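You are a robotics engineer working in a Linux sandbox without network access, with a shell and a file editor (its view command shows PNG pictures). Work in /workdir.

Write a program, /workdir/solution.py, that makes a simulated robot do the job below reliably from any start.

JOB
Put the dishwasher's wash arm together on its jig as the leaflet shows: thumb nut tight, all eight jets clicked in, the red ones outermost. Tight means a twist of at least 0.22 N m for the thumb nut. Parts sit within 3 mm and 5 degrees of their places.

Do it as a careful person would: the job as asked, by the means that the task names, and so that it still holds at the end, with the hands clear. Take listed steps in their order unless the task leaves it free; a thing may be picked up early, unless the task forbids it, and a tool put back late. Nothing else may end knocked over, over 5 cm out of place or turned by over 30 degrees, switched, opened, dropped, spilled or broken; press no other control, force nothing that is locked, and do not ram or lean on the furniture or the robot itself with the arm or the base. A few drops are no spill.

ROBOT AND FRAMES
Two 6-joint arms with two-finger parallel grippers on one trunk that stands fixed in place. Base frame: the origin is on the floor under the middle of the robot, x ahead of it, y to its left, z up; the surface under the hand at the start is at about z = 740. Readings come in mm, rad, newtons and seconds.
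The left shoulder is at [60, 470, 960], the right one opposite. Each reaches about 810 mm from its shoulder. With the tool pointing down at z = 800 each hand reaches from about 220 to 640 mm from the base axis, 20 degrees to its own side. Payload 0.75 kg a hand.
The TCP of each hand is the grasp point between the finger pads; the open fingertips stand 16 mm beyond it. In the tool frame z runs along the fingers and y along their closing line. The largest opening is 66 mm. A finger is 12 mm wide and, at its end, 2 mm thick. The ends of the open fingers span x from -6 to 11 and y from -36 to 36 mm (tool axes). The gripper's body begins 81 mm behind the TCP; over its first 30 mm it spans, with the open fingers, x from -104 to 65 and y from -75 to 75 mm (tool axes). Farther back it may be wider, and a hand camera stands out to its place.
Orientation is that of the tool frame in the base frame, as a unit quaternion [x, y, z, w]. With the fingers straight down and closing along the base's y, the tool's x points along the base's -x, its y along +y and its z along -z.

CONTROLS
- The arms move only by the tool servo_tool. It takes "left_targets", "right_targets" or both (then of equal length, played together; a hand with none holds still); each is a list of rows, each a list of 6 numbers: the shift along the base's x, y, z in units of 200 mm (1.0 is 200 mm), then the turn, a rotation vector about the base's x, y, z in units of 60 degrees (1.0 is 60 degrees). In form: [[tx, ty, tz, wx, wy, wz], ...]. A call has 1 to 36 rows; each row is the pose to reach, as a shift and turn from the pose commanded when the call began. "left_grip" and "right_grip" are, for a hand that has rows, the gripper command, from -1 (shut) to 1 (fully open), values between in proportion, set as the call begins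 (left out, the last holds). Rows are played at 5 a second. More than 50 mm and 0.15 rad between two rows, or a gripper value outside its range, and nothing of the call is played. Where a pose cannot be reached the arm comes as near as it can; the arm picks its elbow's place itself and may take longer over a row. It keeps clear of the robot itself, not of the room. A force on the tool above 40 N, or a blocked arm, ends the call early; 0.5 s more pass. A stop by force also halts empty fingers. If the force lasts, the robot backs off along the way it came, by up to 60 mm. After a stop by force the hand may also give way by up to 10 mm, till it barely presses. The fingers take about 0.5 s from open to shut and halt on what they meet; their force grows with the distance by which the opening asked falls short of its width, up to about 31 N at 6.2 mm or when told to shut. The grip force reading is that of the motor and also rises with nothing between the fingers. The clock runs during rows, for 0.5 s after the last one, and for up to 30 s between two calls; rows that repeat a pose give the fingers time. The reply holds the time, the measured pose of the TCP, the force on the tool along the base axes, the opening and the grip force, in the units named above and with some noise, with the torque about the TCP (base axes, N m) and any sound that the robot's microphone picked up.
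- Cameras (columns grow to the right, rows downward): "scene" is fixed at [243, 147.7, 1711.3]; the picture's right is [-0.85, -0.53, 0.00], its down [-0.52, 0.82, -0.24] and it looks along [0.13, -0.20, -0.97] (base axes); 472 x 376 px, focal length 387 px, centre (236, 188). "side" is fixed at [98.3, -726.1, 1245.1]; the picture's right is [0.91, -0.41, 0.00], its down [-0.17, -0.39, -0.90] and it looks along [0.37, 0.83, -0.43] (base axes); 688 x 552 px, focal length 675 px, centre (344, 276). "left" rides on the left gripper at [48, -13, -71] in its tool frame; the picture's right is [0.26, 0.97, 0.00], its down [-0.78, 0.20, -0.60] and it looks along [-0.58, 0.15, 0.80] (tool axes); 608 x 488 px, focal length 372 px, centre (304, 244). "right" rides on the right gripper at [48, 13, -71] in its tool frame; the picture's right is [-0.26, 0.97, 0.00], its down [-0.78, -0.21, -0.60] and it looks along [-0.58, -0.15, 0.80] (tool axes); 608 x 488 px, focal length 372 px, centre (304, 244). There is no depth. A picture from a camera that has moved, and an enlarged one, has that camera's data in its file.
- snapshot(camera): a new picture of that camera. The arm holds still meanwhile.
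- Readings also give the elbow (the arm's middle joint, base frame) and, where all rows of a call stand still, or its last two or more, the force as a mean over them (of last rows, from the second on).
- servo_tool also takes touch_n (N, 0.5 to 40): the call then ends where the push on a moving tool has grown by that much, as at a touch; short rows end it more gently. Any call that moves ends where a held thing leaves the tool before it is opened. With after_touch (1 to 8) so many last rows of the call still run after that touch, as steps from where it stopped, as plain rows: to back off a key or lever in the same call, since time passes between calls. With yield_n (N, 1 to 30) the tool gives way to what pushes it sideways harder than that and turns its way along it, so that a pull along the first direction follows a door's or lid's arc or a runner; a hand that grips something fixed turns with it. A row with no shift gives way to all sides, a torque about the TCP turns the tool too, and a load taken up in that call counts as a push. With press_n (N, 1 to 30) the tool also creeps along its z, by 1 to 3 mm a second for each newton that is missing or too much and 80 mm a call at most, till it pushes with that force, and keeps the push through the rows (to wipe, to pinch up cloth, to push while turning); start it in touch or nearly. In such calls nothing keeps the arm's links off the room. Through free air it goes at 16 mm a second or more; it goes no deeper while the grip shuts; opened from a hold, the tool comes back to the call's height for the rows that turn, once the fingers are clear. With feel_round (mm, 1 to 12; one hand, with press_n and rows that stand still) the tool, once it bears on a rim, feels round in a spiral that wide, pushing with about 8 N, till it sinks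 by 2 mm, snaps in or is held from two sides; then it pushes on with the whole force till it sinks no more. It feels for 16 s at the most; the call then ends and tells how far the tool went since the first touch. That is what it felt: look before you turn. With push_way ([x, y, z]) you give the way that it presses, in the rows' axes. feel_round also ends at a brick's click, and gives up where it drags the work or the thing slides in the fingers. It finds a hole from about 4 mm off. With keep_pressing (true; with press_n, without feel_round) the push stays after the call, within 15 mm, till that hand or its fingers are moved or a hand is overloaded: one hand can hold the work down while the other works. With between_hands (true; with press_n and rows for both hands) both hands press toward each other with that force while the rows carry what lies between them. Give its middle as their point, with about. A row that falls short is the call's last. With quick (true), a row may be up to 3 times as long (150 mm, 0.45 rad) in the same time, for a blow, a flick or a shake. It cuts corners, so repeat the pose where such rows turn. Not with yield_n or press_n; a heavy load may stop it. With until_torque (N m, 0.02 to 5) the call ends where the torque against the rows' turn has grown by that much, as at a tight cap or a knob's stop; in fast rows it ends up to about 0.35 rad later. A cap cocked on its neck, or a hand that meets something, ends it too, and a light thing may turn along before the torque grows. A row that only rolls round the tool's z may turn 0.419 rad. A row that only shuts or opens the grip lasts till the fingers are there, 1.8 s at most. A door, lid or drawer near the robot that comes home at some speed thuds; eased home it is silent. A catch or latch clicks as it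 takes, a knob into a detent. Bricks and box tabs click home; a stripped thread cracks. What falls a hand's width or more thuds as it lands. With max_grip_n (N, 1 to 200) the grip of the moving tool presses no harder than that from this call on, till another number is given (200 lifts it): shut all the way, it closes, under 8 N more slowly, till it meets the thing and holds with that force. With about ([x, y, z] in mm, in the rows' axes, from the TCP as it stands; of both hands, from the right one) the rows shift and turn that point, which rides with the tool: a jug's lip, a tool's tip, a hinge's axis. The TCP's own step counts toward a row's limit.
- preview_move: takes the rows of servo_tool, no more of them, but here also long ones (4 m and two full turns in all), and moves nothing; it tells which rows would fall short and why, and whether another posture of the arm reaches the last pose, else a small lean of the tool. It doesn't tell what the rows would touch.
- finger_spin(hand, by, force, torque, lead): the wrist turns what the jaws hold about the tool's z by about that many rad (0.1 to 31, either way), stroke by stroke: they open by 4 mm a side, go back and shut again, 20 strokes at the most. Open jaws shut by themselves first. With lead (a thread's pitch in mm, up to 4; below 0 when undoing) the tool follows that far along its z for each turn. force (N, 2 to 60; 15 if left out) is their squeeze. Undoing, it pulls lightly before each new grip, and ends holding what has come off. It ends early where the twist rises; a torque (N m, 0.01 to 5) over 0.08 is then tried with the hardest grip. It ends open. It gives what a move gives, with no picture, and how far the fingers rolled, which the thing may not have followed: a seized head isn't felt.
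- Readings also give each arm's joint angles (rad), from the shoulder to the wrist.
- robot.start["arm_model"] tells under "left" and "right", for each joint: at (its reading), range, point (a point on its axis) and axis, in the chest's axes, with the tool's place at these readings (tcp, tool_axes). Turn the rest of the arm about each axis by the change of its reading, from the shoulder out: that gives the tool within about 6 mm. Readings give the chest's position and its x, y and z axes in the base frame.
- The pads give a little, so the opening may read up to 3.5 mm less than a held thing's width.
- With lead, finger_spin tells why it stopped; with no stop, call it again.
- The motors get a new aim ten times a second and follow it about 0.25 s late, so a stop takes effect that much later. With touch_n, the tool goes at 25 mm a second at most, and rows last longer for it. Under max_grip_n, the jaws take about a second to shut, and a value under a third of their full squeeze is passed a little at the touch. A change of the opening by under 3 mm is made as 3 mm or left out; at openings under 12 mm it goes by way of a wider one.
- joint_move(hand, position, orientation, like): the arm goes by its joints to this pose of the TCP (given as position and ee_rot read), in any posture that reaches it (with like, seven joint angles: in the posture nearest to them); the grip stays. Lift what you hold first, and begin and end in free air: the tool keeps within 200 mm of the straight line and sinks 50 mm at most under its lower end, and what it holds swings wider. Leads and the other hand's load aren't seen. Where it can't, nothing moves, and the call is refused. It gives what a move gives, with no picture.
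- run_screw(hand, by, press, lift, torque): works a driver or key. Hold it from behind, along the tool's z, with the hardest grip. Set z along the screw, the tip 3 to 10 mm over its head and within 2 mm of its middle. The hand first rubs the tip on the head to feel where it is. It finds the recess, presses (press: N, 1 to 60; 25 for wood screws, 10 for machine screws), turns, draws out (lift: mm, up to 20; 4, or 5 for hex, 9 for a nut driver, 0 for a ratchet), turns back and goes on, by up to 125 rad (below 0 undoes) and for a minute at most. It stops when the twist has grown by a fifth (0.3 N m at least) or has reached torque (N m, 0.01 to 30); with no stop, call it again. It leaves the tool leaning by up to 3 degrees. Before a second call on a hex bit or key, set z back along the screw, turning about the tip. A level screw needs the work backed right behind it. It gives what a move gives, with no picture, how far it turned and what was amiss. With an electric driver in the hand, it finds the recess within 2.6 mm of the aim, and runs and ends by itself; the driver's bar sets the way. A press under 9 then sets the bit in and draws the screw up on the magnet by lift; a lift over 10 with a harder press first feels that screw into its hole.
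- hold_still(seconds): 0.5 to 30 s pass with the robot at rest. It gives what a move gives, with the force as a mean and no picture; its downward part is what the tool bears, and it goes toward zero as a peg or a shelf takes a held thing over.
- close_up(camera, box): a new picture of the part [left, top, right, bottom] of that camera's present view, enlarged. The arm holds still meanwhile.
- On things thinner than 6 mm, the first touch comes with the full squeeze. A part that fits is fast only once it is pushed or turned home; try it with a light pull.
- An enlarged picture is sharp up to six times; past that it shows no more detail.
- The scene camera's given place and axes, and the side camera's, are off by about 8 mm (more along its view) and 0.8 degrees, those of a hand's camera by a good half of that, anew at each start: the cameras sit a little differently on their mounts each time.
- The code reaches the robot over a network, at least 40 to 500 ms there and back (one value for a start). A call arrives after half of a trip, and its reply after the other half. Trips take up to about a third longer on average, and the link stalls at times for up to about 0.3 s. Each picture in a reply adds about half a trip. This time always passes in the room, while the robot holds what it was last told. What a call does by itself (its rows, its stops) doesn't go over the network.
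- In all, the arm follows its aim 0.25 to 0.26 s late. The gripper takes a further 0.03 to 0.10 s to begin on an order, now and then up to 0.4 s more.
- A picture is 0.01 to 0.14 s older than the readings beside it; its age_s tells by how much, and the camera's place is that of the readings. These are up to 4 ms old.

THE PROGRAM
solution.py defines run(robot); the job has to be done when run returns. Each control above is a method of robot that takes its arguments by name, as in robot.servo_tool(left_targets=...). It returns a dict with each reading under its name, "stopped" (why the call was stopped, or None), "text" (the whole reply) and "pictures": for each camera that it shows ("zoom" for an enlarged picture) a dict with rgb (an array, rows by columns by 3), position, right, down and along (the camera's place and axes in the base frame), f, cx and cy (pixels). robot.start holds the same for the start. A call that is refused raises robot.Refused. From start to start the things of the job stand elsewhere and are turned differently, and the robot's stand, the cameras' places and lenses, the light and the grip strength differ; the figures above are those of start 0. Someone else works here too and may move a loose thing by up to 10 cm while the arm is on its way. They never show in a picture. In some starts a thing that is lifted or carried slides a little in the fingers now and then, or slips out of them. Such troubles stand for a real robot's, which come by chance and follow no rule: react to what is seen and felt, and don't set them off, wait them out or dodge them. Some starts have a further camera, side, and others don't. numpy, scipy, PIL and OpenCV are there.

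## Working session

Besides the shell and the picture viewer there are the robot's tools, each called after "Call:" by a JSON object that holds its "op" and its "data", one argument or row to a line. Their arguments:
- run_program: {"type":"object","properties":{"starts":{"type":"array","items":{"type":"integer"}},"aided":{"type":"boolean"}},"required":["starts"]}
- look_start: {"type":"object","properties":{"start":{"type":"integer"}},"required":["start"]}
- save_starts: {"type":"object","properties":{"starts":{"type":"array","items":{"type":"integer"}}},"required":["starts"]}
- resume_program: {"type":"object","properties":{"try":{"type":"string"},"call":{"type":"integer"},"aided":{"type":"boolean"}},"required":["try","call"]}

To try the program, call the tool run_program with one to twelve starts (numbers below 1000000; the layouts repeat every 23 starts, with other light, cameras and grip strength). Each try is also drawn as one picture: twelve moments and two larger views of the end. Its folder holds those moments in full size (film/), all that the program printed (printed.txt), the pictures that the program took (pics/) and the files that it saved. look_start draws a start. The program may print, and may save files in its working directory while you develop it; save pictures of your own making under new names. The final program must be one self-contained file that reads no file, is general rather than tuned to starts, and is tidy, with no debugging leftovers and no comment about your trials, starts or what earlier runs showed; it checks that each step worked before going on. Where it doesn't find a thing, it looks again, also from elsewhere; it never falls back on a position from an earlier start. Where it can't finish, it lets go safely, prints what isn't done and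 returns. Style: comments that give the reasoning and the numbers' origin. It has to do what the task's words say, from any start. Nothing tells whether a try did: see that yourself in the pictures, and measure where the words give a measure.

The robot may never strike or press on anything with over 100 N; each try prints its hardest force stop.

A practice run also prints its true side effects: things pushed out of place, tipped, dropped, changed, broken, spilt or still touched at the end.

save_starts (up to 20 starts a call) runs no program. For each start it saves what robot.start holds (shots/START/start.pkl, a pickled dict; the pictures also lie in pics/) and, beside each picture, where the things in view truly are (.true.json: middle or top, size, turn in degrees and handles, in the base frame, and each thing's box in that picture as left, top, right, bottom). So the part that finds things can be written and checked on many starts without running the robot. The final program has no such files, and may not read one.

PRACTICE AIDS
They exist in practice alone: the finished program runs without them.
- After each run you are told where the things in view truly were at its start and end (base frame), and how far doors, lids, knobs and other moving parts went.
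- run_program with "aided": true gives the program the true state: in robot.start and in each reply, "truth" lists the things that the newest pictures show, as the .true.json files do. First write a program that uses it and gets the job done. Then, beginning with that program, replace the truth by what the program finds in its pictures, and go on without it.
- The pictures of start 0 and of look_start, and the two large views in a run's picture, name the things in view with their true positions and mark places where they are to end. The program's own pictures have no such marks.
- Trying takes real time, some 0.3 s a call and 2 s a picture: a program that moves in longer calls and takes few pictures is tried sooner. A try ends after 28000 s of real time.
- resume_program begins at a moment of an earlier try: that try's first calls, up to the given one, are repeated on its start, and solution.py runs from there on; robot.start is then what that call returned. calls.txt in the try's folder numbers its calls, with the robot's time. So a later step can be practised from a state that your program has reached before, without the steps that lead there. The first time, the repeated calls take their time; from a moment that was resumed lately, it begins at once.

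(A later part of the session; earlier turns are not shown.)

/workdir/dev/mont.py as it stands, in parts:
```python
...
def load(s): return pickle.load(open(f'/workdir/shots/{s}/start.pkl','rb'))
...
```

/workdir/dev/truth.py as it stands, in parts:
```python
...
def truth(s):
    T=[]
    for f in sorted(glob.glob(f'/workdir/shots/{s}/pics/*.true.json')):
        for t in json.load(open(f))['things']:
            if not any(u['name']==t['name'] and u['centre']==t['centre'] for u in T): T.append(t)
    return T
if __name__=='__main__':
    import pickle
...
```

View /workdir/runs/002_start0/pics/001_zoom.png

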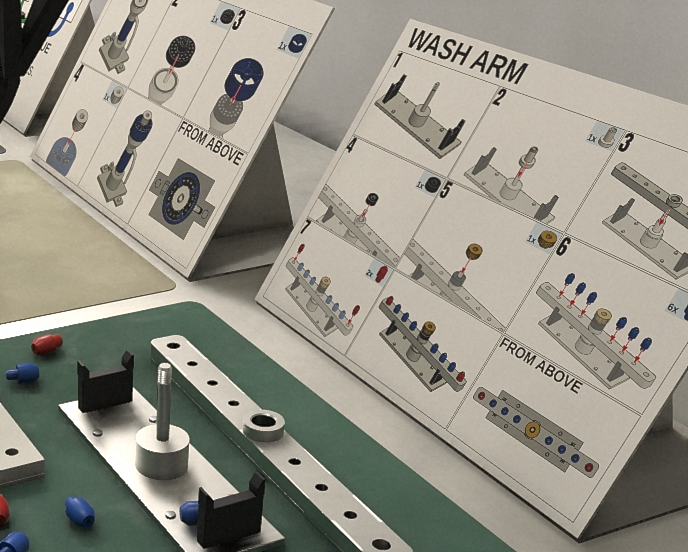

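View /workdir/runs/002_start0/pics/002_zoom.png

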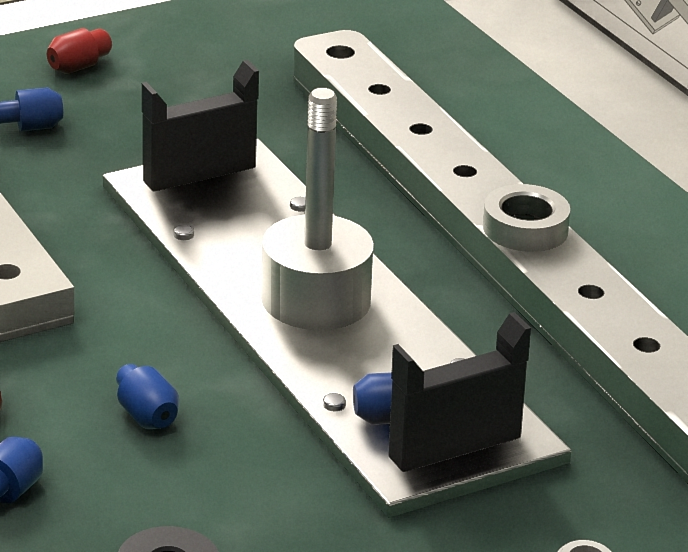

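View /workdir/runs/002_start0/pics/003_zoom.png

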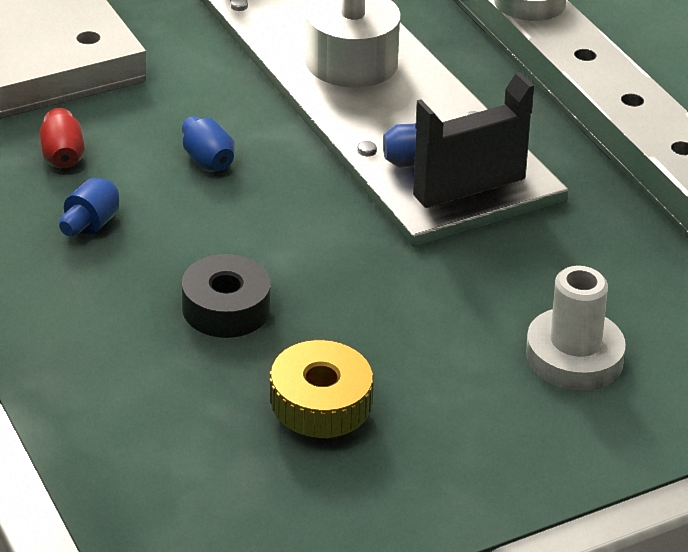

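View /workdir/runs/002_start0/pics/007_right.png

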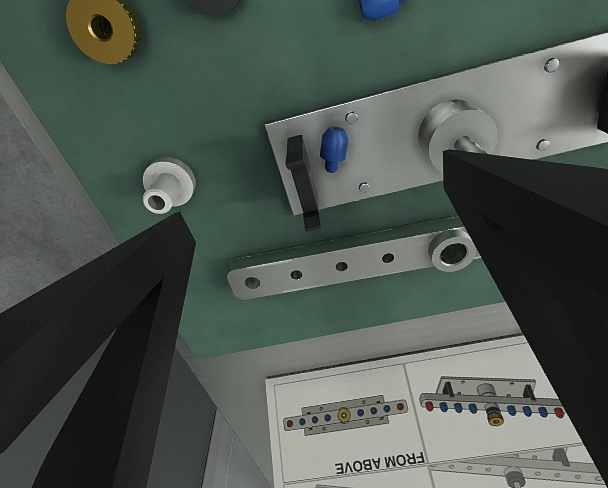

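```bash
cd /workdir
cat > dev/kin.py <<'E'
import numpy as np
from scipy.spatial.transform import Rotation as Rot
def unit(v):
    v=np.asarray(v,float); return v/np.linalg.norm(v)
def rotv(v): return Rot.from_rotvec(np.asarray(v,float)).as_matrix()
def logr(R): return Rot.from_matrix(R).as_rotvec()
def Rx(a): c,s=np.cos(a),np.sin(a); return np.array([[1,0,0],[0,c,-s],[0,s,c]])
def Ry(a): c,s=np.cos(a),np.sin(a); return np.array([[c,0,s],[0,1,0],[-s,0,c]])
def Rz(a): c,s=np.cos(a),np.sin(a); return np.array([[c,-s,0],[s,c,0],[0,0,1]])
J6=[0,1,3,4,5,6]
class Model:
    def __init__(s,start,hand):
        m=start['arm_model'][hand]
        s.at=np.array(m['at'])[J6]; s.lim=np.array(m['range'])[J6]
        s.pt=np.array(m['point'])[J6]+np.array([0,0,960.]); s.ax=np.array(m['axis'])[J6]
        s.ax/=np.linalg.norm(s.ax,axis=1)[:,None]
        s.tcp=np.array(m['tcp'])+np.array([0,0,960.]); s.R=Rot.from_matrix(np.array(m['tool_axes']).T).as_matrix()
    def fk(s,q,full=False):
        R=np.eye(3); t=np.zeros(3); P=[];A=[]
        for i in range(6):
            P.append(R@s.pt[i]+t); A.append(R@s.ax[i])
            Ri=rotv(s.ax[i]*(q[i]-s.at[i]))
            t=t+R@(s.pt[i]-Ri@s.pt[i]); R=R@Ri
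        p=R@s.tcp+t
        if full: return p,R@s.R,np.array(P),np.array(A)
        return p,R@s.R
    def jac(s,q):
        p,R,P,A=s.fk(q,True)
        return np.vstack([np.cross(A,p-P).T,A.T])
    def ik(s,p,R,q):
        q=np.array(q,float)
        for i in range(60):
            p0,R0=s.fk(q); e=np.r_[p-p0,200*logr(R@R0.T)]
            if np.abs(e).max()<1e-3: break
            J=s.jac(q); J[3:]*=200
            d=np.linalg.solve(J.T@J+1.0*np.eye(6),J.T@e)
            q+=d*min(1,0.3/np.abs(d).max())
        return q,np.abs(e).max()
def tool(yaw=0,lean=0,az=0):
    """tool down, turned by yaw, then leaning so that z points toward azimuth az"""
    R=Rz(yaw)@np.diag([-1.,1,-1])
    return rotv(lean*np.array([np.sin(az),-np.cos(az),0]))@R
E
cat > dev/drv.py <<'E'
from kin import *
import pickle
class Drv:
    def __init__(s,robot):
        s.rb=robot; s.r=robot.start; s.log=[]
        s.cmd={h:(np.array(s.r[h+'_position']),tool()) for h in('left','right')}
        s.m={h:Model(robot.start,h) for h in('left','right')}
    def read(s,h): return np.array(s.r[h+'_position']),Rot.from_quat(s.r[h+'_ee_rot']).as_matrix()
    def q(s,h): return np.array(s.r[h+'_joint angles'])[J6]
    def call(s,name,tag=None,**k):
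        r=getattr(s.rb,name)(**k)
        if 'clock' in r and 'left_position' in r: s.r=r
        s.log.append(dict(name=name,tag=tag,k=k,r=r,cmd=dict(s.cmd),last={a:b for a,b in s.r.items() if a!='pictures'}))
        return r
    def rows(s,h,poses):
        p0,R0=s.cmd[h]
        return [list(map(float,np.r_[(p-p0)/200,logr(R@R0.T)/(np.pi/3)])) for p,R in poses]
    def play(s,h,poses,tag=None,**k):
        rows=s.rows(h,poses); s.cmd[h]=poses[-1]
        return s.call('servo_tool',tag=tag,**{h+'_targets':rows},**k)
    def go(s,h,p,R=None,step=35,hold=0,**k):
        p0,R0=s.cmd[h]; p=np.array(p,float); R=R0 if R is None else R
        w=logr(R@R0.T); n=int(max(1,np.ceil(np.linalg.norm(p-p0)/step),np.ceil(np.linalg.norm(w)/0.13)))
        P=[(p0+(p-p0)*(i+1)/n,rotv(w*(i+1)/n)@R0) for i in range(n)]+[(p,R)]*hold
        for i in range(0,len(P),36): r=s.play(h,P[i:i+36],**k)
        return r
    def save(s,f='log.pkl'): pickle.dump(dict(start=s.rb.start,log=s.log),open(f,'wb'))
E
cat > solution.py <<'E'
import sys; sys.path.insert(0,'/workdir/dev')
from drv import *
def run(robot):
    d=Drv(robot)
    d.go('left',[250,330,1080]); d.go('right',[230,-380,1080])
    r=d.call('snapshot',camera='scene')
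    T={t['name']:np.array(t['centre']) for t in robot.start['truth']}
    dr=T['jet drainer']
    def box(cam,p,half):
        c=robot.start['pictures'][cam]; v=np.array(p)-c['position']; z=v@c['along']
        u=c['cx']+c['f']*v@c['right']/z; w=c['cy']+c['f']*v@c['down']/z; k=c['f']*half/z
        H,W=c['rgb'].shape[:2]
        return [float(max(0,u-k*1.25)),float(max(0,w-k)),float(min(W,u+k*1.25)),float(min(H,w+k))]
    jig=dr+[125,-110,20]
    for cam in('scene','side'):
        for p,h in((dr,110),(jig,130),(jig+[0,0,20],55),(jig+[0,100,0],55),(T['wash arm'],190),(T['wash arm'],50),(T['bearing bush'],40),(T['thumb nut'],40),(T['red jet'],40),(T['blue jet'],40)):
            d.call('close_up',camera=cam,box=box(cam,p,h))
    # friction / creep test
    h='right'; p0=np.array([400,-150,900.])
    d.go(h,p0,tag='f')
    for k in range(4): d.call('hold_still',seconds=0.5*2**k,tag='f')
    for ax in range(3):
        e=np.eye(3)[ax]
        for s in list(range(2,16,2))+list(range(12,-16,-2))+list(range(-12,1,2)):
            d.go(h,p0+e*s,tag='f')
    for ax in range(3):
        e=np.eye(3)[ax]
        for s in [1,2,3,4,3,2,1,0,-1,-2,-3,-4,-3,-2,-1,0]:
            d.go(h,p0,rotv(e*s*0.015)@tool(),tag='f')
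    d.save()
E
```

```text
(no output)
```

Call:
{"op": "run_program", "data": {
  "starts": [4],
  "aided": true
}}

```text
start 4: the program ran to its end; ended at 127 s after 160 calls; force stops 0; side effects: none; picture: runs/003_start4/film.png
truly, at the start (base frame, mm): bearing bush middle [395.0, 184.0, 758.0], turned -131.0 degrees; wash arm middle [514.0, 50.0, 755.0], turned -93.0 degrees; thrust ring middle [340.0, -176.0, 747.0], turned -31.0 degrees; thumb nut middle [445.0, -290.0, 750.0], turned -117.0 degrees; blue jet middle [336.0, -122.0, 750.0], turned 11.0 degrees; blue jet middle [342.0, -70.0, 750.0], turned 91.0 degrees; blue jet middle [346.0, 14.0, 750.0], turned -15.0 degrees; red jet middle [505.0, -165.0, 750.0], turned 154.0 degrees; blue jet middle [389.0, -71.0, 756.0], turned 46.0 degrees; blue jet middle [294.0, -158.0, 750.0], turned -86.0 degrees; blue jet middle [451.0, 104.0, 750.0], turned 159.0 degrees; red jet middle [350.0, 78.0, 750.0], turned -83.0 degrees; jet drainer middle [295.0, 60.0, 749.0], turned -90.0 degrees; scrap tray middle [335.0, 300.0, 756.0], turned -90.0 degrees; knurled nut middle [425.0, 445.0, 890.0], turned -90.0 degrees; spray guard middle [425.0, 445.0, 872.0], turned -90.0 degrees
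truly, at the end (base frame, mm): bearing bush middle [395.0, 184.0, 758.0], turned -131.0 degrees; wash arm middle [514.0, 50.0, 755.0], turned -93.0 degrees; thrust ring middle [340.0, -176.0, 747.0], turned -31.0 degrees; thumb nut middle [445.0, -290.0, 750.0], turned -117.0 degrees; blue jet middle [336.0, -122.0, 750.0], turned 11.0 degrees; blue jet middle [342.0, -70.0, 750.0], turned 91.0 degrees; blue jet middle [346.0, 14.0, 750.0], turned -15.0 degrees; red jet middle [505.0, -165.0, 750.0], turned 154.0 degrees; blue jet middle [389.0, -71.0, 756.0], turned 46.0 degrees; blue jet middle [294.0, -158.0, 750.0], turned -86.0 degrees; blue jet middle [451.0, 104.0, 750.0], turned 159.0 degrees; red jet middle [350.0, 78.0, 750.0], turned -83.0 degrees; jet drainer middle [295.0, 60.0, 749.0], turned -90.0 degrees; knurled nut middle [425.0, 445.0, 890.0], turned -90.0 degrees; spray guard middle [425.0, 445.0, 872.0], turned -90.0 degrees; black disc middle [425.0, 445.0, 868.0], turned -90.0 degrees
```

```bash
cd /workdir; cat > dev/an1.py <<'E'
import sys; sys.path.insert(0,'/workdir/dev')
from drv import *
np.set_printoptions(precision=1,suppress=True,linewidth=200)
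L=pickle.load(open(sys.argv[1],'rb')); m=Model(L['start'],'right')
for e in L['log']:
    if e['tag']!='f': continue
    r=e['r']; p=np.array(r['right_position']); R=Rot.from_quat(r['right_ee_rot']).as_matrix(); q=np.array(r['right_joint angles'])[J6]
    pc,Rc=e['cmd']['right']
    qc,_=m.ik(pc,Rc,q); qr,_=m.ik(p,R,q)
    print('%5.1f'%r['clock'],pc,'dp',p-pc,'dq',1000*(qr-qc),'qr-q',np.round(1000*(qr-q)),'F',np.array(r['right_wrist_force']))
E
python3 dev/an1.py runs/003_start4/log.pkl | awk 'NR<=36 || (NR>60 && NR<=90) || NR>=104 && NR%2==0' | cut -c1-170
```

```text
  9.9 [ 400. -150.  900.] dp [-3.6 -4.9  2.5] dq [ -4.7 -14.7  15.5   5.6  10.7  -8.5] qr-q [ 0. -1. -1. -1. -0.  0.] F [-2.  -2.3 -0.6]
 11.0 [ 400. -150.  900.] dp [-2.9 -4.   1.1] dq [-4.9 -8.5 10.3  7.  11.2 -9.2] qr-q [ 0. -0. -0.  1.  0. -0.] F [-1.7 -2.1 -0.1]
 12.6 [ 400. -150.  900.] dp [-2.7 -3.6  1.3] dq [-3.9 -8.4  9.3  5.6 10.6 -7.8] qr-q [ 1. -0. -1. -1. -0.  1.] F [-3.1 -1.9 -0.5]
 15.2 [ 400. -150.  900.] dp [-2.6 -3.2  1.5] dq [-3.4 -7.5  7.1  5.6 11.9 -9.3] qr-q [ 2.  1. -2. -1.  2. -0.] F [-1.4 -1.5  0. ]
 19.8 [ 400. -150.  900.] dp [-2.4 -2.7  1.5] dq [-3.  -7.7  7.5  5.7  8.9 -8.9] qr-q [ 0. -1.  0. -1. -1.  0.] F [-0.6 -1.  -0.3]
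 20.8 [ 402. -150.  900.] dp [-3.5 -2.2  1.3] dq [-0.6 -9.  10.3  5.7  7.3 -6.5] qr-q [-1.  1. -1. -1.  1. -0.] F [-3.5 -3.2 -0.9]
 21.6 [ 404. -150.  900.] dp [-4.7 -1.8  1.2] dq [  1.8 -10.8  13.8   5.7   5.7  -2.2] qr-q [ 1. -0. -0. -1.  1.  1.] F [-3.6 -2.8 -0.1]
 22.4 [ 406. -150.  900.] dp [-4.5 -1.6  2.2] dq [  1.7 -11.1  10.8   5.6   9.1  -2.1] qr-q [ 1. -1. -1. -1.  2. -1.] F [-3.5 -3.2 -0.5]
 23.2 [ 408. -150.  900.] dp [-4.1 -2.5  2.4] dq [ -0.3 -12.4  12.2   5.6   8.9  -4.1] qr-q [-1. -1. -1. -1.  2.  0.] F [-3.5 -2.4  0. ]
 24.0 [ 410. -150.  900.] dp [-4.6 -2.2  1.2] dq [  0.9 -11.6  15.2   5.6   5.2  -2.9] qr-q [-1. -1.  0. -1.  1. -0.] F [-3.9 -3.2 -1.2]
 24.8 [ 412. -150.  900.] dp [-4.9 -1.8  1.2] dq [  1.9 -11.5  15.    5.5   5.2  -1.9] qr-q [-0. -1. -1. -1.  1. -0.] F [-3.5 -3.  -0.9]
 25.6 [ 414. -150.  900.] dp [-4.5 -1.6  1.5] dq [  1.7 -10.4  12.3   5.5   6.9  -2.1] qr-q [-0.  0.  2. -1. -1.  1.] F [-3.9 -2.6 -1.1]
 26.4 [ 412. -150.  900.] dp [-2.2 -1.5  1.7] dq [-1.4 -4.8  2.1  5.5 11.5 -5.2] qr-q [ 1. -1.  1. -1. -1.  1.] F [-0.6 -0.2  0.5]
 27.2 [ 410. -150.  900.] dp [-0.6 -2.1  0.8] dq [-4.6  0.6 -3.8  5.3 14.8 -8.3] qr-q [ 1. -0.  0. -1. -0.  0.] F [2.  1.2 0.4]
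 28.0 [ 408. -150.  900.] dp [-0.6 -3.3 -2.4] dq [ -7.5   5.4  -0.5   8.   12.4 -12.2] qr-q [-1. -0. -0.  2.  0. -3.] F [1.5 1.1 1.6]
 28.8 [ 406. -150.  900.] dp [-0.5 -3.1 -4.3] dq [-6.1 10.1 -1.5  5.  11.4 -9.8] qr-q [ 0. -0.  1. -1. -1.  1.] F [1.9 2.3 0.3]
 29.6 [ 404. -150.  900.] dp [-1.  -3.4 -7. ] dq [-5.8 15.1 -0.2  4.8 10.8 -9.5] qr-q [ 1. -0. -0. -2. -1.  1.] F [2.6 3.1 0.3]
 30.4 [ 402. -150.  900.] dp [-1.1 -3.2 -8.6] dq [-5.3 19.1 -1.1  4.8 10.4 -9. ] qr-q [-0. -1. -0. -2. -1.  0.] F [3.4 2.4 0.2]
 31.3 [ 400. -150.  900.] dp [ -1.2  -3.1 -10.2] dq [-5.  24.7 -4.6  4.7 14.  -8.6] qr-q [ 1.  0. -1. -2.  1.  0.] F [ 2.8  2.9 -0.5]
 32.1 [ 398. -150.  900.] dp [ -1.8  -3.2 -12.4] dq [-4.9 28.7 -3.1  6.1 12.8 -9. ] qr-q [ 1.  1. -1. -0. -0.  1.] F [ 4.8  3.  -0.1]
 32.9 [ 396. -150.  900.] dp [ -1.2  -3.7 -11.9] dq [ -6.6  28.4  -4.2   6.2  14.2 -10.7] qr-q [ 0. -1. -1. -0.  0. -1.] F [ 2.8  3.6 -1.1]
 33.7 [ 394. -150.  900.] dp [ -1.7  -2.9 -12.5] dq [-4.6 29.7 -4.2  6.4 12.8 -8.9] qr-q [ 0.  0. -0.  0. -0. -2.] F [ 2.8  3.6 -0.4]
 34.5 [ 392. -150.  900.] dp [ -1.6  -3.6 -12.5] dq [ -5.9  28.5  -1.9   6.5  11.8 -10.3] qr-q [ 0. -1.  0.  0.  1. -1.] F [4.2 3.3 0. ]
 35.3 [ 390. -150.  900.] dp [ -1.3  -3.9 -11.6] dq [-6.9 27.3 -3.1  6.6 14.1 -9.3] qr-q [ 0.  1. -0.  0.  0.  1.] F [ 2.9  4.  -1.3]
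 36.1 [ 388. -150.  900.] dp [ -1.7  -3.5 -11.7] dq [-5.7 27.4 -2.8  6.8 13.7 -8.2] qr-q [-1. -1. -1.  0. -0.  1.] F [ 3.5  3.  -1. ]
 36.9 [ 386. -150.  900.] dp [ -0.9  -3.  -11.9] dq [ -6.2  30.6  -7.2   6.9  14.9 -10.7] qr-q [-0. -0. -2.  0.  0. -2.] F [3.5 2.8 0. ]
 37.7 [ 388. -150.  900.] dp [ -3.7  -3.6 -12.3] dq [-2.8 23.5  5.9  6.9  8.9 -7.4] qr-q [ 0.  1.  1.  1.  0. -1.] F [ 1.6  1.9 -1.1]
 38.5 [ 390. -150.  900.] dp [ -5.6  -3.6 -12. ] dq [ 0.7 17.9 14.   5.4  5.  -3.4] qr-q [ 1.  0.  2. -1. -1. -0.] F [-1.8 -0.3 -2.5]
 39.3 [ 392. -150.  900.] dp [-5.7 -3.1 -9.5] dq [ 2.2 12.8 13.3  4.   6.5  0.7] qr-q [ 1. -0.  1. -2.  1.  3.] F [-2.2 -1.1 -1.4]
 40.1 [ 394. -150.  900.] dp [-5.5 -3.1 -7.9] dq [ 1.2  8.5 14.6  5.4  5.4 -0.8] qr-q [ 1. -0. -1. -1. -1.  1.] F [-1.9 -1.  -1.1]
 40.9 [ 396. -150.  900.] dp [-5.6 -3.3 -5.9] dq [ 1.   3.4 15.7  5.4  6.5 -0.9] qr-q [-1. -1. -0. -1.  2.  2.] F [-2.8 -1.3 -1.4]
 41.7 [ 398. -150.  900.] dp [-4.9 -2.9 -3.4] dq [-0.1 -1.7 15.1  7.   5.2 -4.5] qr-q [-1. -1. -0.  1. -1. -2.] F [-2.3 -1.4 -0.9]
 42.5 [ 400. -150.  900.] dp [-5.1 -1.9 -0.8] dq [ 2.3 -5.9 12.7  5.6  7.5 -1.6] qr-q [ 0. -1. -2. -1.  2. -2.] F [-2.4 -2.   0.5]
 43.3 [ 400. -148.  900.] dp [-4.1 -2.7  0.9] dq [  0.1 -10.2  13.7   4.2   6.5  -3.3] qr-q [ 1. -0. -1. -2. -0. -0.] F [-2.4 -3.   0.6]
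 44.1 [ 400. -146.  900.] dp [-3.1 -3.9  1.8] dq [ -3.8 -12.4  14.3   5.7   6.8  -7.7] qr-q [ 0. -0. -1. -1.  2. -1.] F [-3.2 -3.5 -0.7]
 44.9 [ 400. -144.  900.] dp [-2.8 -4.5  1.4] dq [ -5.1 -12.6  16.1   5.7   5.2  -9.1] qr-q [ 0. -1.  1. -1.  1.  0.] F [-3.2 -3.   1. ]
 65.2 [ 400. -150.  900.] dp [-2.4 -5.  -2.4] dq [ -7.1  -3.5  14.5   6.9   4.9 -11.5] qr-q [-1. -0.  0.  2. -1. -1.] F [-3.  -3.3 -0.7]
 66.0 [ 400. -150.  902.] dp [-2.7 -4.7 -3.3] dq [-5.6 -1.7 14.6  5.3  4.2 -9.4] qr-q [ 0. -1.  1.  1. -1.  1.] F [-2.4 -2.4 -1.4]
 66.8 [ 400. -150.  904.] dp [-2.9 -4.8 -4.8] dq [-5.4  1.1 15.3  5.2  3.6 -9.2] qr-q [ 1. -0. -0.  1. -0.  1.] F [-1.8 -2.3 -1.7]
 67.6 [ 400. -150.  906.] dp [-3.4 -4.4 -5.9] dq [-4.   3.9 14.7  5.1  4.3 -7.7] qr-q [ 1.  0. -0.  1.  1.  1.] F [-2.6 -2.4 -0.9]
 68.4 [ 400. -150.  908.] dp [-3.4 -4.4 -6.6] dq [-4.   6.4 13.   5.   6.2 -7.6] qr-q [ 1.  1. -0.  1. -0.  1.] F [-1.7 -2.5 -1. ]
 69.2 [ 400. -150.  910.] dp [-3.5 -4.5 -7.5] dq [-4.   6.9 15.4  5.   3.4 -7.6] qr-q [ 1. -1.  3.  1. -1.  1.] F [-1.1 -1.8 -1.7]
 70.0 [ 400. -150.  912.] dp [-3.4 -4.3 -8.3] dq [-3.8 10.2 12.8  4.9  5.5 -7.3] qr-q [ 1. -0. -1.  1.  0.  2.] F [-2.3 -1.6 -1.1]
 70.8 [ 400. -150.  914.] dp [-3.3 -4.5 -9.5] dq [-4.2 13.1 12.3  4.8  5.9 -7.7] qr-q [ 1.  1. -2.  0.  2.  1.] F [-1.2 -1.  -1.3]
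 71.6 [ 400. -150.  912.] dp [-3.2 -4.4 -7.2] dq [-4.2  9.2 10.5  4.9  8.7 -7.7] qr-q [ 1. -1.  1.  0. -1.  1.] F [-0.1 -0.7 -0.9]
 72.4 [ 400. -150.  910.] dp [-2.9 -4.  -5.1] dq [-3.4  7.5  5.8  3.5 13.6 -6.5] qr-q [ 2. -1.  0. -1.  1.  3.] F [ 0.2  0.2 -0.2]
 73.2 [ 400. -150.  908.] dp [-2.2 -3.  -3.1] dq [-4.2  5.6  1.9  6.6 14.  -8.3] qr-q [ 1. -0. -0.  2.  0.  1.] F [1.  0.4 1.4]
 74.0 [ 400. -150.  906.] dp [-1.5 -2.6 -1.5] dq [ -4.7   2.7   1.    6.8  12.1 -10.9] qr-q [ 0. -1. -0.  2. -2. -2.] F [ 1.7  0.9 -0.4]
 74.8 [ 400. -150.  904.] dp [-1.1 -2.1  0. ] dq [-3.3  1.1 -1.7  4.  13.5 -8.6] qr-q [-0. -0. -1. -0.  1.  0.] F [1.2 1.4 1.3]
 75.6 [ 400. -150.  902.] dp [-1.  -1.8  1.7] dq [-3.  -1.8 -3.   4.1 14.8 -8.4] qr-q [ 0. -1.  1. -0.  1.  1.] F [ 1.4 -0.3  0.5]
 76.4 [ 400. -150.  900.] dp [-0.5 -1.3  2.9] dq [-3.6 -3.7 -4.2  5.8 13.7 -9.6] qr-q [-1. -0. -0.  1.  1. -1.] F [1.7 1.8 0.7]
 77.2 [ 400. -150.  898.] dp [-0.1 -0.9  4.5] dq [-3.6 -5.6 -6.7  5.9 15.3 -9.6] qr-q [-1.  0. -2.  2. -0. -1.] F [0.5 0.5 1.5]
 78.0 [ 400. -150.  896.] dp [-0.9 -1.3  4.1] dq [-3.1 -7.9 -1.4  5.9 12.4 -9.1] qr-q [-0.  0. -0.  2.  0. -0.] F [0.6 1.  0.7]
 78.8 [ 400. -150.  894.] dp [-0.7 -1.6  5. ] dq [-3.9 -9.3 -2.4  5.9 14.7 -9.9] qr-q [-1.  1. -2.  2.  1. -1.] F [1.2 2.  1.1]
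 79.6 [ 400. -150.  892.] dp [-0.6 -1.2  5.5] dq [ -3.4 -10.6  -1.9   6.   12.8  -9.5] qr-q [-0.  0. -2.  2.  2. -1.] F [1.  0.  1.5]
 80.4 [ 400. -150.  890.] dp [-0.2 -0.9  5.8] dq [ -3.6 -11.3  -1.9   6.2  10.6  -9.8] qr-q [-1. -1.  1.  2. -2. -1.] F [0.7 0.9 1.4]
 81.2 [ 400. -150.  888.] dp [-0.7 -1.   6. ] dq [ -3.6 -12.1  -1.3   7.6  12.2 -10.4] qr-q [-1.  1. -0.  3. -1. -1.] F [-0.1  0.6  1.2]
 82.0 [ 400. -150.  886.] dp [-1.  -1.3  5.9] dq [ -3.  -12.5  -0.2   6.1  13.   -9.2] qr-q [ 0.  1. -2.  2.  2. -0.] F [1.  1.1 1.2]
 82.8 [ 400. -150.  888.] dp [-1.2 -1.4  3. ] dq [-2.8 -7.7  2.1  6.   8.6 -9. ] qr-q [ 0.  1. -3.  2.  3.  0.] F [-2.2 -0.9 -0.1]
 83.6 [ 400. -150.  890.] dp [-1.7 -2.   0.9] dq [-3.  -5.7  6.3  5.9  5.2 -9.1] qr-q [ 0.  1. -2.  1.  1. -0.] F [-1.6 -0.7 -0.8]
 84.4 [ 400. -150.  892.] dp [-2.4 -2.8 -1.1] dq [-2.5 -3.9 10.4  4.2  3.5 -8.1] qr-q [ 0. -2. -0. -0. -0.  1.] F [-0.9 -2.8  0.1]
 85.2 [ 400. -150.  894.] dp [-3.1 -3.2 -3. ] dq [-2.  -0.4 11.5  4.   4.6 -7.5] qr-q [ 1. -1. -0. -0.  1.  2.] F [-1.2 -2.1 -0.4]
 86.0 [ 400. -150.  896.] dp [-3.7 -3.9 -4.8] dq [-3.4  2.6 13.1  6.7  5.8 -9.8] qr-q [-0. -0. -2.  2.  3. -1.] F [-1.9 -1.  -0.4]
 86.8 [ 400. -150.  898.] dp [-4.5 -4.6 -6.7] dq [-2.6  4.1 17.3  5.1  4.2 -8.5] qr-q [ 0.  1. -1.  1. -0.  1.] F [-0.7 -0.8 -1.1]
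 87.7 [ 400. -150.  900.] dp [-4.1 -4.4 -7.1] dq [-2.9  5.9 15.8  5.1  4.  -8.7] qr-q [ 0.  0. -1.  1.  0.  0.] F [-2.  -0.3 -1.2]
 88.5 [ 400. -150.  900.] dp [-3.1 -2.6 -6.8] dq [ 1.8 12.9  2.9 -3.3 11.7  1. ] qr-q [ 0.  1. -1.  0.  1.  1.] F [1.4 1.  0.7]
 99.7 [ 400. -150.  900.] dp [-2.  -0.9 -2. ] dq [ 2.7  8.  -6.  -2.6 17.   1.5] qr-q [ 1.  1.  1. -2. -0.  0.] F [1.5 1.8 0.5]
101.3 [ 400. -150.  900.] dp [-3.3 -1.2 -6.4] dq [ 5.3  6.8 11.6 -5.7 -3.8  5.1] qr-q [-0.  0. -0. -1. -1.  1.] F [ 0.4  1.  -0.5]
103.1 [ 400. -150.  900.] dp [-3.9 -1.5  1.1] dq [ 5.5 -8.   9.6 -5.5  7.2  3.4] qr-q [ 1. -0.  0. -1. -1. -1.] F [-3.5 -2.6 -0.8]
104.8 [ 400. -150.  900.] dp [-2.  -2.4  1. ] dq [-2.1 -1.3 -0.9  2.6 17.3 -6.6] qr-q [-0.  1. -3.  0.  2.  0.] F [-0.9 -0.7 -0.8]
106.6 [ 400. -150.  900.] dp [-1.2 -2.7 -5.6] dq [-5.4 12.3 -0.3  7.1 10.3 -9.8] qr-q [ 0. -0. -0. -0.  1. -1.] F [ 2.4  2.8 -0.2]
108.2 [ 400. -150.  900.] dp [ -1.6  -3.8 -12.6] dq [-5.2 26.6  0.9  4.2  8.7 -6.7] qr-q [ 0. -0. -2.  1.  1. -0.] F [ 3.8  3.4 -0.9]
109.9 [ 400. -150.  900.] dp [ -1.8  -3.3 -12.1] dq [-5.4 30.  -6.9  7.8 18.5 -8.3] qr-q [-0. -1.  1.  1. -1. -1.] F [ 4.2  3.6 -0.3]
111.7 [ 400. -150.  900.] dp [ -3.1  -2.  -12.1] dq [ 0.9 22.8  5.2  1.8  2.4  2.6] qr-q [-1.  1. -3. -1.  2. -1.] F [ 1.   2.7 -1.3]
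113.3 [ 400. -150.  900.] dp [-4.9 -3.4 -7.7] dq [ 3.8  6.4 17.  -4.4  1.3  5.5] qr-q [ 0. -1.  2.  1. -1. -0.] F [-1.6 -0.9 -2. ]
114.9 [ 400. -150.  900.] dp [-4.9 -2.8 -3.6] dq [ 3.1 -0.5 13.9 -0.7  6.5  6.4] qr-q [ 1. -1.  2. -0. -1.  1.] F [-2.4 -2.2 -1.7]
116.5 [ 400. -150.  900.] dp [-4.1 -2.5 -2.4] dq [ 1.9 -0.4  9.3  0.5  9.5  4.7] qr-q [-0. -1. -0.  1. -0. -0.] F [-1.5 -1.5 -1.1]
118.2 [ 400. -150.  900.] dp [-3.8 -2.5 -2.1] dq [ 1.5 -0.   7.6  0.4 10.8 -3.6] qr-q [-0. -1.  0.  1.  1.  0.] F [-0.6 -1.   0.1]
119.8 [ 400. -150.  900.] dp [-3.8 -2.  -2.4] dq [ 2.8  0.5  7.8 -0.7  8.6 -6. ] qr-q [ 1. -0.  1. -0. -1.  2.] F [ 0.5 -0.2  0.5]
121.4 [ 400. -150.  900.] dp [-3.6 -2.  -2.4] dq [ 2.4  1.   7.  -0.5  9.  -6.5] qr-q [ 0.  0. -0.  0. -1. -0.] F [-0.7 -0.4 -0.3]
123.0 [ 400. -150.  900.] dp [-3.5 -1.9 -2.3] dq [ 2.3  1.3  6.1 -0.2  9.5 -4.7] qr-q [ 0.  1. -1.  0. -0.  0.] F [0.1 0.2 0.2]
124.6 [ 400. -150.  900.] dp [-3.4 -1.9 -2.3] dq [ 2.7  0.6  7.2 -1.6  7.7  4.2] qr-q [ 1. -0. -0. -1. -2.  2.] F [-1.9 -0.2  0.2]
126.2 [ 400. -150.  900.] dp [-3.  -2.1 -2.2] dq [ 1.9  1.   6.3 -1.8  8.3  3.5] qr-q [-0.  0. -1. -1. -2.  2.] F [-0.9 -0.2 -0.4]
```

```bash
cd /workdir; ls runs/003_start4/pics | grep png | tr '\n' ' '; cat > dev/mm.py <<'E'
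import sys,cv2,numpy as np
def mont(files,out,n=3,scale=1.0):
    ims=[]
    for f in files:
        im=cv2.imread(f) if isinstance(f,str) else f.copy()
        if scale!=1: im=cv2.resize(im,None,fx=scale,fy=scale,interpolation=cv2.INTER_AREA)
        if isinstance(f,str): cv2.putText(im,f.split('/')[-1][:-4],(4,14),0,0.5,(0,255,255),1)
        ims.append(im)
    h=max(i.shape[0] for i in ims); w=max(i.shape[1] for i in ims)
    o=np.zeros((h*((len(ims)+n-1)//n),w*min(n,len(ims)),3),np.uint8)
    for k,i in enumerate(ims): o[k//n*h:k//n*h+i.shape[0],k%n*w:k%n*w+i.shape[1]]=i
    cv2.imwrite(out,o)
if __name__=='__main__':
    mont(sys.argv[3:],'/workdir/dev/m.png',int(sys.argv[1]),float(sys.argv[2]))
E
cd runs/003_start4/pics; python3 /workdir/dev/mm.py 3 1 004_zoom.png 005_zoom.png 008_zoom.png 016_zoom.png 020_zoom.png 021_zoom.png
```

```text
000_left.png 000_right.png 000_scene.png 000_side.png 003_scene.png 004_zoom.png 005_zoom.png 006_zoom.png 007_zoom.png 008_zoom.png 009_zoom.png 010_zoom.png 011_zoom.png 012_zoom.png 013_zoom.png 014_zoom.png 015_zoom.png 016_zoom.png 017_zoom.png 018_zoom.png 019_zoom.png 020_zoom.png 021_zoom.png 022_zoom.png 023_zoom.png 
```

View /workdir/dev/m.png

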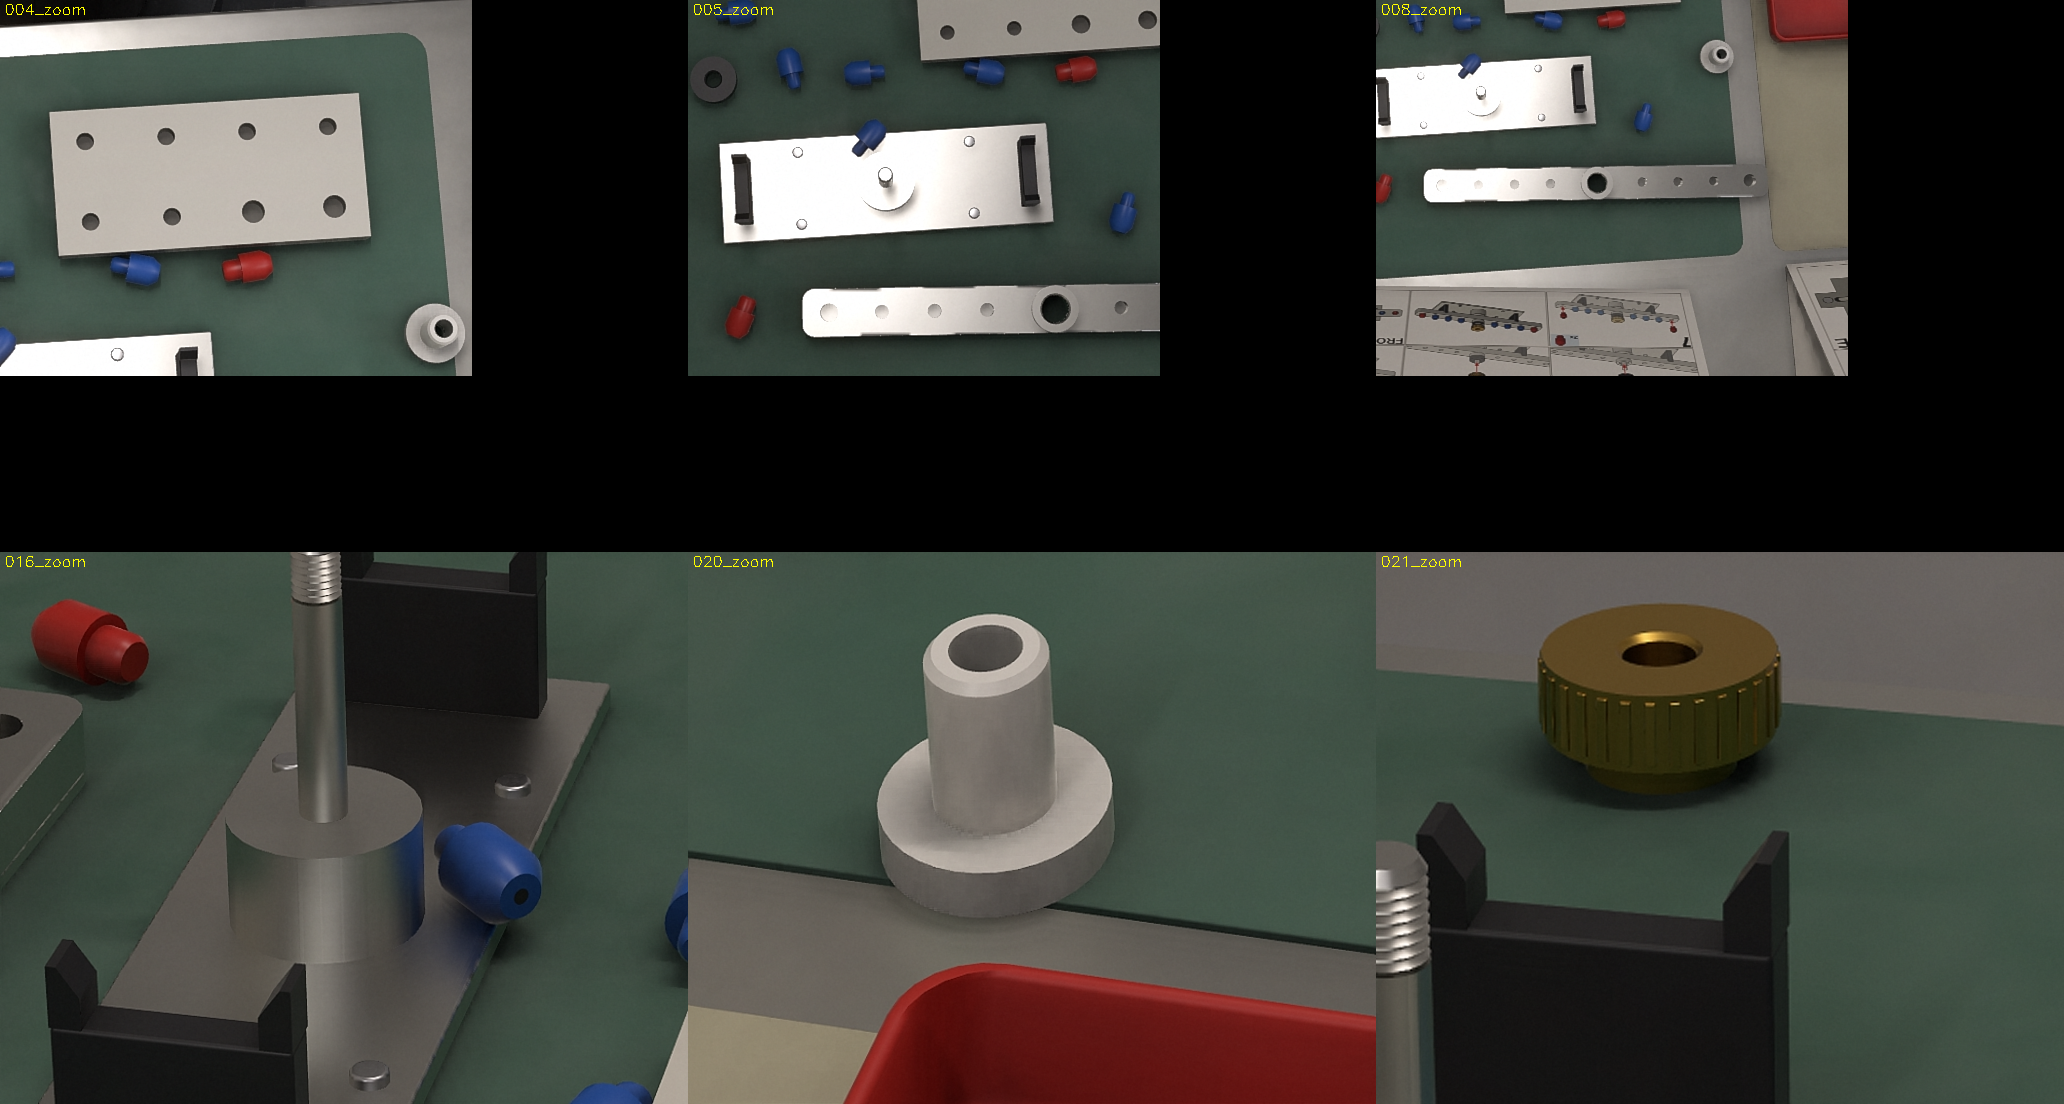

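```bash
cd /workdir; cat > dev/vis0.py <<'E'
# dev-only generic edge fitter with numeric derivatives (for measuring shapes)
import numpy as np, cv2, json, pickle
from kin import *
from scipy.ndimage import map_coordinates
class Cam:
    def __init__(s,p):
        s.C=np.array(p['position'],float); s.R=Rot.from_matrix(np.array([p['right'],p['down'],p['along']]).T).as_matrix()
        s.f=p['f']; s.c=np.array([p['cx']-.5,p['cy']-.5]); s.rgb=p['rgb']; s.H,s.W=s.rgb.shape[:2]
        s.im=cv2.GaussianBlur(np.sqrt(s.rgb.astype(np.float32)+8)*16,(0,0),0.7)
    def proj(s,X,C=None,R=None):
        v=(X-(s.C if C is None else C))@(s.R if R is None else R); return v[...,:2]/v[...,2:]*s.f+s.c
    def ray(s,uv): 
        uv=np.asarray(uv,float); return np.concatenate([(uv-s.c)/s.f,np.ones(uv.shape[:-1]+(1,))],-1)@s.R.T
    def onz(s,uv,z):
        r=s.ray(uv); return s.C+r*((z-s.C[2])/r[...,2:])
def loadpic(f):
    p=json.load(open(f[:-4]+'.json')); p['rgb']=cv2.imread(f)[:,:,::-1].copy(); return p
def seg(a,b,n):
    a=np.array(a,float);b=np.array(b,float); t=(np.arange(n)+.5)/n
    return a+t[:,None]*(b-a),np.tile((b-a)/(np.linalg.norm(b-a)+1e-9),(n,1))
def circ(x,y,z,r,n):
    a=(np.arange(n)+.5)*2*np.pi/n
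    return np.c_[x+r*np.cos(a),y+r*np.sin(a),np.full(n,z)],np.c_[-np.sin(a),np.cos(a),0*a]
def boxplanes(lo,hi): return np.vstack([np.c_[np.eye(3),-np.array(hi,float)],np.c_[-np.eye(3),np.array(lo,float)]])
def coneplanes(x,y,z0,r0,z1,r1,n=24):
    a=np.arange(n)*2*np.pi/n; k=(r1-r0)/(z1-z0); N=np.c_[np.cos(a),np.sin(a),np.full(n,-k)]
    cs=np.cos(np.pi/n)
    d=-(N[:,0]*x+N[:,1]*y-k*z0+r0*cs); P=np.c_[N,d]/np.hypot(1,k)
    return np.vstack([P,[0,0,1,-z1],[0,0,-1,z0]])
class Shape:
    def __init__(s,eye): s.E=[]; s.S=[]; s.eye=eye
    def box(s,lo,hi,n=(12,12,3),skip_bottom=False):
        s.S.append(boxplanes(lo,hi)); B=[lo,hi]
        for ax in range(3):
            o=[i for i in range(3) if i!=ax]
            for i in(0,1):
                for j in(0,1):
                    a=np.zeros(3); a[o[0]]=B[i][o[0]]; a[o[1]]=B[j][o[1]]; b=a.copy(); a[ax]=lo[ax]; b[ax]=hi[ax]
                    if skip_bottom and ax<2 and j==0: continue
                    if n[ax]: s.E.append(seg(a,b,n[ax]))
    def rev(s,prof,x=0,y=0,n=32,m=6,skip=()):
        for i,(z,r) in enumerate(prof):
            if i not in skip: s.E.append(circ(x,y,z,r,n))
        for (z0,r0),(z1,r1) in zip(prof,prof[1:]):
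            if z1-z0<1e-6: continue
            s.S.append(coneplanes(x,y,z0,r0,z1,r1))
            e=s.eye-[x,y,0]; k=(r1-r0)/(z1-z0); c=np.clip((r0+k*(e[2]-z0))/np.hypot(e[0],e[1]),-1,1); a0=np.arctan2(e[1],e[0])
            for sg in(-1,1):
                a=a0+sg*np.arccos(c); u=np.array([np.cos(a),np.sin(a)])
                X,T=seg([*([x,y]+r0*u),z0],[*([x,y]+r1*u),z1],m)
                if abs(c)>=1: X=X*np.nan
                s.E.append((X,T))
    def ring(s,x,y,z,r,n=24): s.E.append(circ(x,y,z,r,n))
    def line(s,a,b,n): s.E.append(seg(a,b,n))
def hidden(C,X,planes,eps=0.25):
    D=X-C; out=np.zeros(len(X),bool)
    for P in planes:
        a=P[:,:3]@C+P[:,3]+eps; b=D@P[:,:3].T
        with np.errstate(all='ignore'): t=-a/b
        lo=np.where(b<0,t,0).max(1).clip(0); hi=np.where(b>0,t,1).min(1).clip(None,1)
        out|=lo<hi
    return out
def build(objs,C):
    """objs: list of (fn(shape), pos, R)"""
    X=[];T=[];S=[]
    for fn,p,R in objs:
        sh=Shape(R.T@(C-p)); fn(sh)
        for x,t in sh.E: X.append(x@R.T+p); T.append(t@R.T)
        for P in sh.S:
            N=P[:,:3]@R.T; S.append(np.c_[N,P[:,3]-N@p])
    return np.vstack(X),np.vstack(T),S
def edges(cam,uv,nrm,rad,sig):
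    d=np.arange(-rad,rad+.01,.5); tg=np.c_[-nrm[:,1],nrm[:,0]]; prof=0
    for k in(-1.5,0,1.5):
        P=(uv[:,None]+d[None,:,None]*nrm[:,None]+k*tg[:,None]).astype(np.float32)
        prof=prof+cv2.remap(cam.im,P[...,0],P[...,1],cv2.INTER_LINEAR,borderMode=cv2.BORDER_REPLICATE)/3
    g=np.linalg.norm(prof[:,2:]-prof[:,:-2],axis=2); d=d[1:-1]
    sc=np.where((g[:,1:-1]>=g[:,2:])&(g[:,1:-1]>g[:,:-2]),np.minimum(g[:,1:-1],40)*np.exp(-.5*(d[1:-1]/sig)**2),0)
    i=sc.argmax(1)+1; r=np.arange(len(uv)); a,b,c=g[r,i-1],g[r,i],g[r,i+1]
    off=d[i]+.25*(a-c)/np.minimum(a-2*b+c,-1e-6)
    return off,np.where(sc.max(1)>0,np.clip((b-3)/12,0,1),0)
def fit(par,free,views,sigs=(8,6,4,3,2,1.5,1.2,1.2),verbose=True):
    """par: dict; free: {name:prior sd}; views: list of (cam, fn(par)->(C,R,objs))"""
    names=list(free); p0=np.array([par[k] for k in names]); sd=np.array([free[k] for k in names])
    for sig in sigs:
        H=np.diag(1/sd**2); gq=(p0-np.array([par[k] for k in names]))/sd**2; res=[]
        for cam,fn in views:
            class Spy(dict):
                used=set()
                def __getitem__(s,k): s.used.add(k); return dict.__getitem__(s,k)
            sp=Spy(par); sp.used=set()
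            C,R,objs=fn(sp); X,T,S=build(objs,C)
            uv=cam.proj(X,C,R); t=cam.proj(X+.01*T,C,R)-uv
            ok=np.isfinite(uv).all(1)&((X-C)@R[:,2]>5)&(uv>3).all(1)&(uv<[cam.W-4,cam.H-4]).all(1)
            ok[ok]=~hidden(C,X[ok],S)
            if getattr(cam,'mask',None) is not None: ok[ok]=~cam.mask[uv[ok,1].astype(int),uv[ok,0].astype(int)]
            if ok.sum()<5: continue
            uv=uv[ok]; t=t[ok]; t/=np.linalg.norm(t,axis=1)[:,None]; n=np.c_[-t[:,1],t[:,0]]
            off,w=edges(cam,uv,n,2.5*sig+1,sig); w=w/(1+(off/(.6*sig))**2)**2/0.5**2
            J=np.zeros((len(uv),len(names)))
            for j,k in enumerate(names):
                if k not in sp.used: continue
                q=dict(par); h=1e-3*sd[j]; q[k]+=h; C2,R2,o2=fn(q); X2=build(o2,C2)[0]
                J[:,j]=np.nan_to_num(((cam.proj(X2[ok],C2,R2)-uv)*n).sum(1)/h)
            H+=J.T@(J*w[:,None]); gq+=J.T@(w*off); res.append(np.sqrt((w*off**2).sum()/w.sum()))
            cam.last=(uv,off,n,w)
        d=np.linalg.solve(H,gq)
        for k,v in zip(names,d): par[k]+=v
    if verbose: print('rms',np.round(res,2))
    return dict(zip(names,np.sqrt(np.diag(np.linalg.inv(H)))))
def draw(cam,fn,par,up=1):
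    C,R,objs=fn(par); X,T,S=build(objs,C); uv=cam.proj(X,C,R); ok=np.isfinite(uv).all(1)&((X-C)@R[:,2]>5); ok[ok]=~hidden(C,X[ok],S)
    im=cv2.resize(cam.rgb[:,:,::-1],None,fx=up,fy=up,interpolation=cv2.INTER_CUBIC).copy()
    for u,v in (uv[ok]+.5)*up-.5:
        if abs(u)<5000 and abs(v)<5000: cv2.circle(im,(int(u*16),int(v*16)),14,(255,0,255),-1,cv2.LINE_AA,4)
    return im
E
cat > dev/geo1.py <<'E'
import sys; sys.path.insert(0,'/workdir/dev')
from vis0 import *; from mm import mont; from truth import truth
from scipy.optimize import least_squares
D='/workdir/runs/003_start4/pics/'
T=truth(4)
# rough calibration from the colour blobs and drainer corners
def calib(cam,pts,uv):
    def f(x): return np.r_[(cam.proj(np.array(pts,float),cam.C+x[:3],rotv(x[3:])@cam.R)-uv).ravel(),x[:3]/8,x[3:]/.014]
    return least_squares(f,np.zeros(6)).x
for name in('scene','side'):
    cam=Cam(loadpic(D+'000_%s.png'%name)); tr=json.load(open('/workdir/shots/4/pics/000_%s.true.json'%name))['things']
    im=cv2.resize(cam.rgb[:,:,::-1],None,fx=1,fy=1)
    P=[t['centre'] for t in tr if 'box' in t and ('jet' in t['name'] and 'drain' not in t['name'])]; U=[[(t['box'][0]+t['box'][2])/2-.5,(t['box'][1]+t['box'][3])/2-.5] for t in tr if 'box' in t and ('jet' in t['name'] and 'drain' not in t['name'])]
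    print(name,np.round(cam.proj(np.array(P,float))-U,1).tolist())
E
python3 dev/geo1.py; cd runs/003_start4/pics; python3 /workdir/dev/mm.py 2 1 015_zoom.png 018_zoom.png 019_zoom.png 023_zoom.png
```

```text
scene [[7.0, 2.7], [6.8, 2.7], [6.3, 2.2], [6.8, 1.4], [6.0, 2.2], [6.8, 2.6], [6.5, 2.2], [6.2, 3.1]]
side [[5.9, 11.0], [5.2, 12.0], [7.3, 10.7], [5.8, 12.2], [5.4, 10.3], [5.4, 10.5], [7.0, 12.8], [6.2, 11.6]]
```

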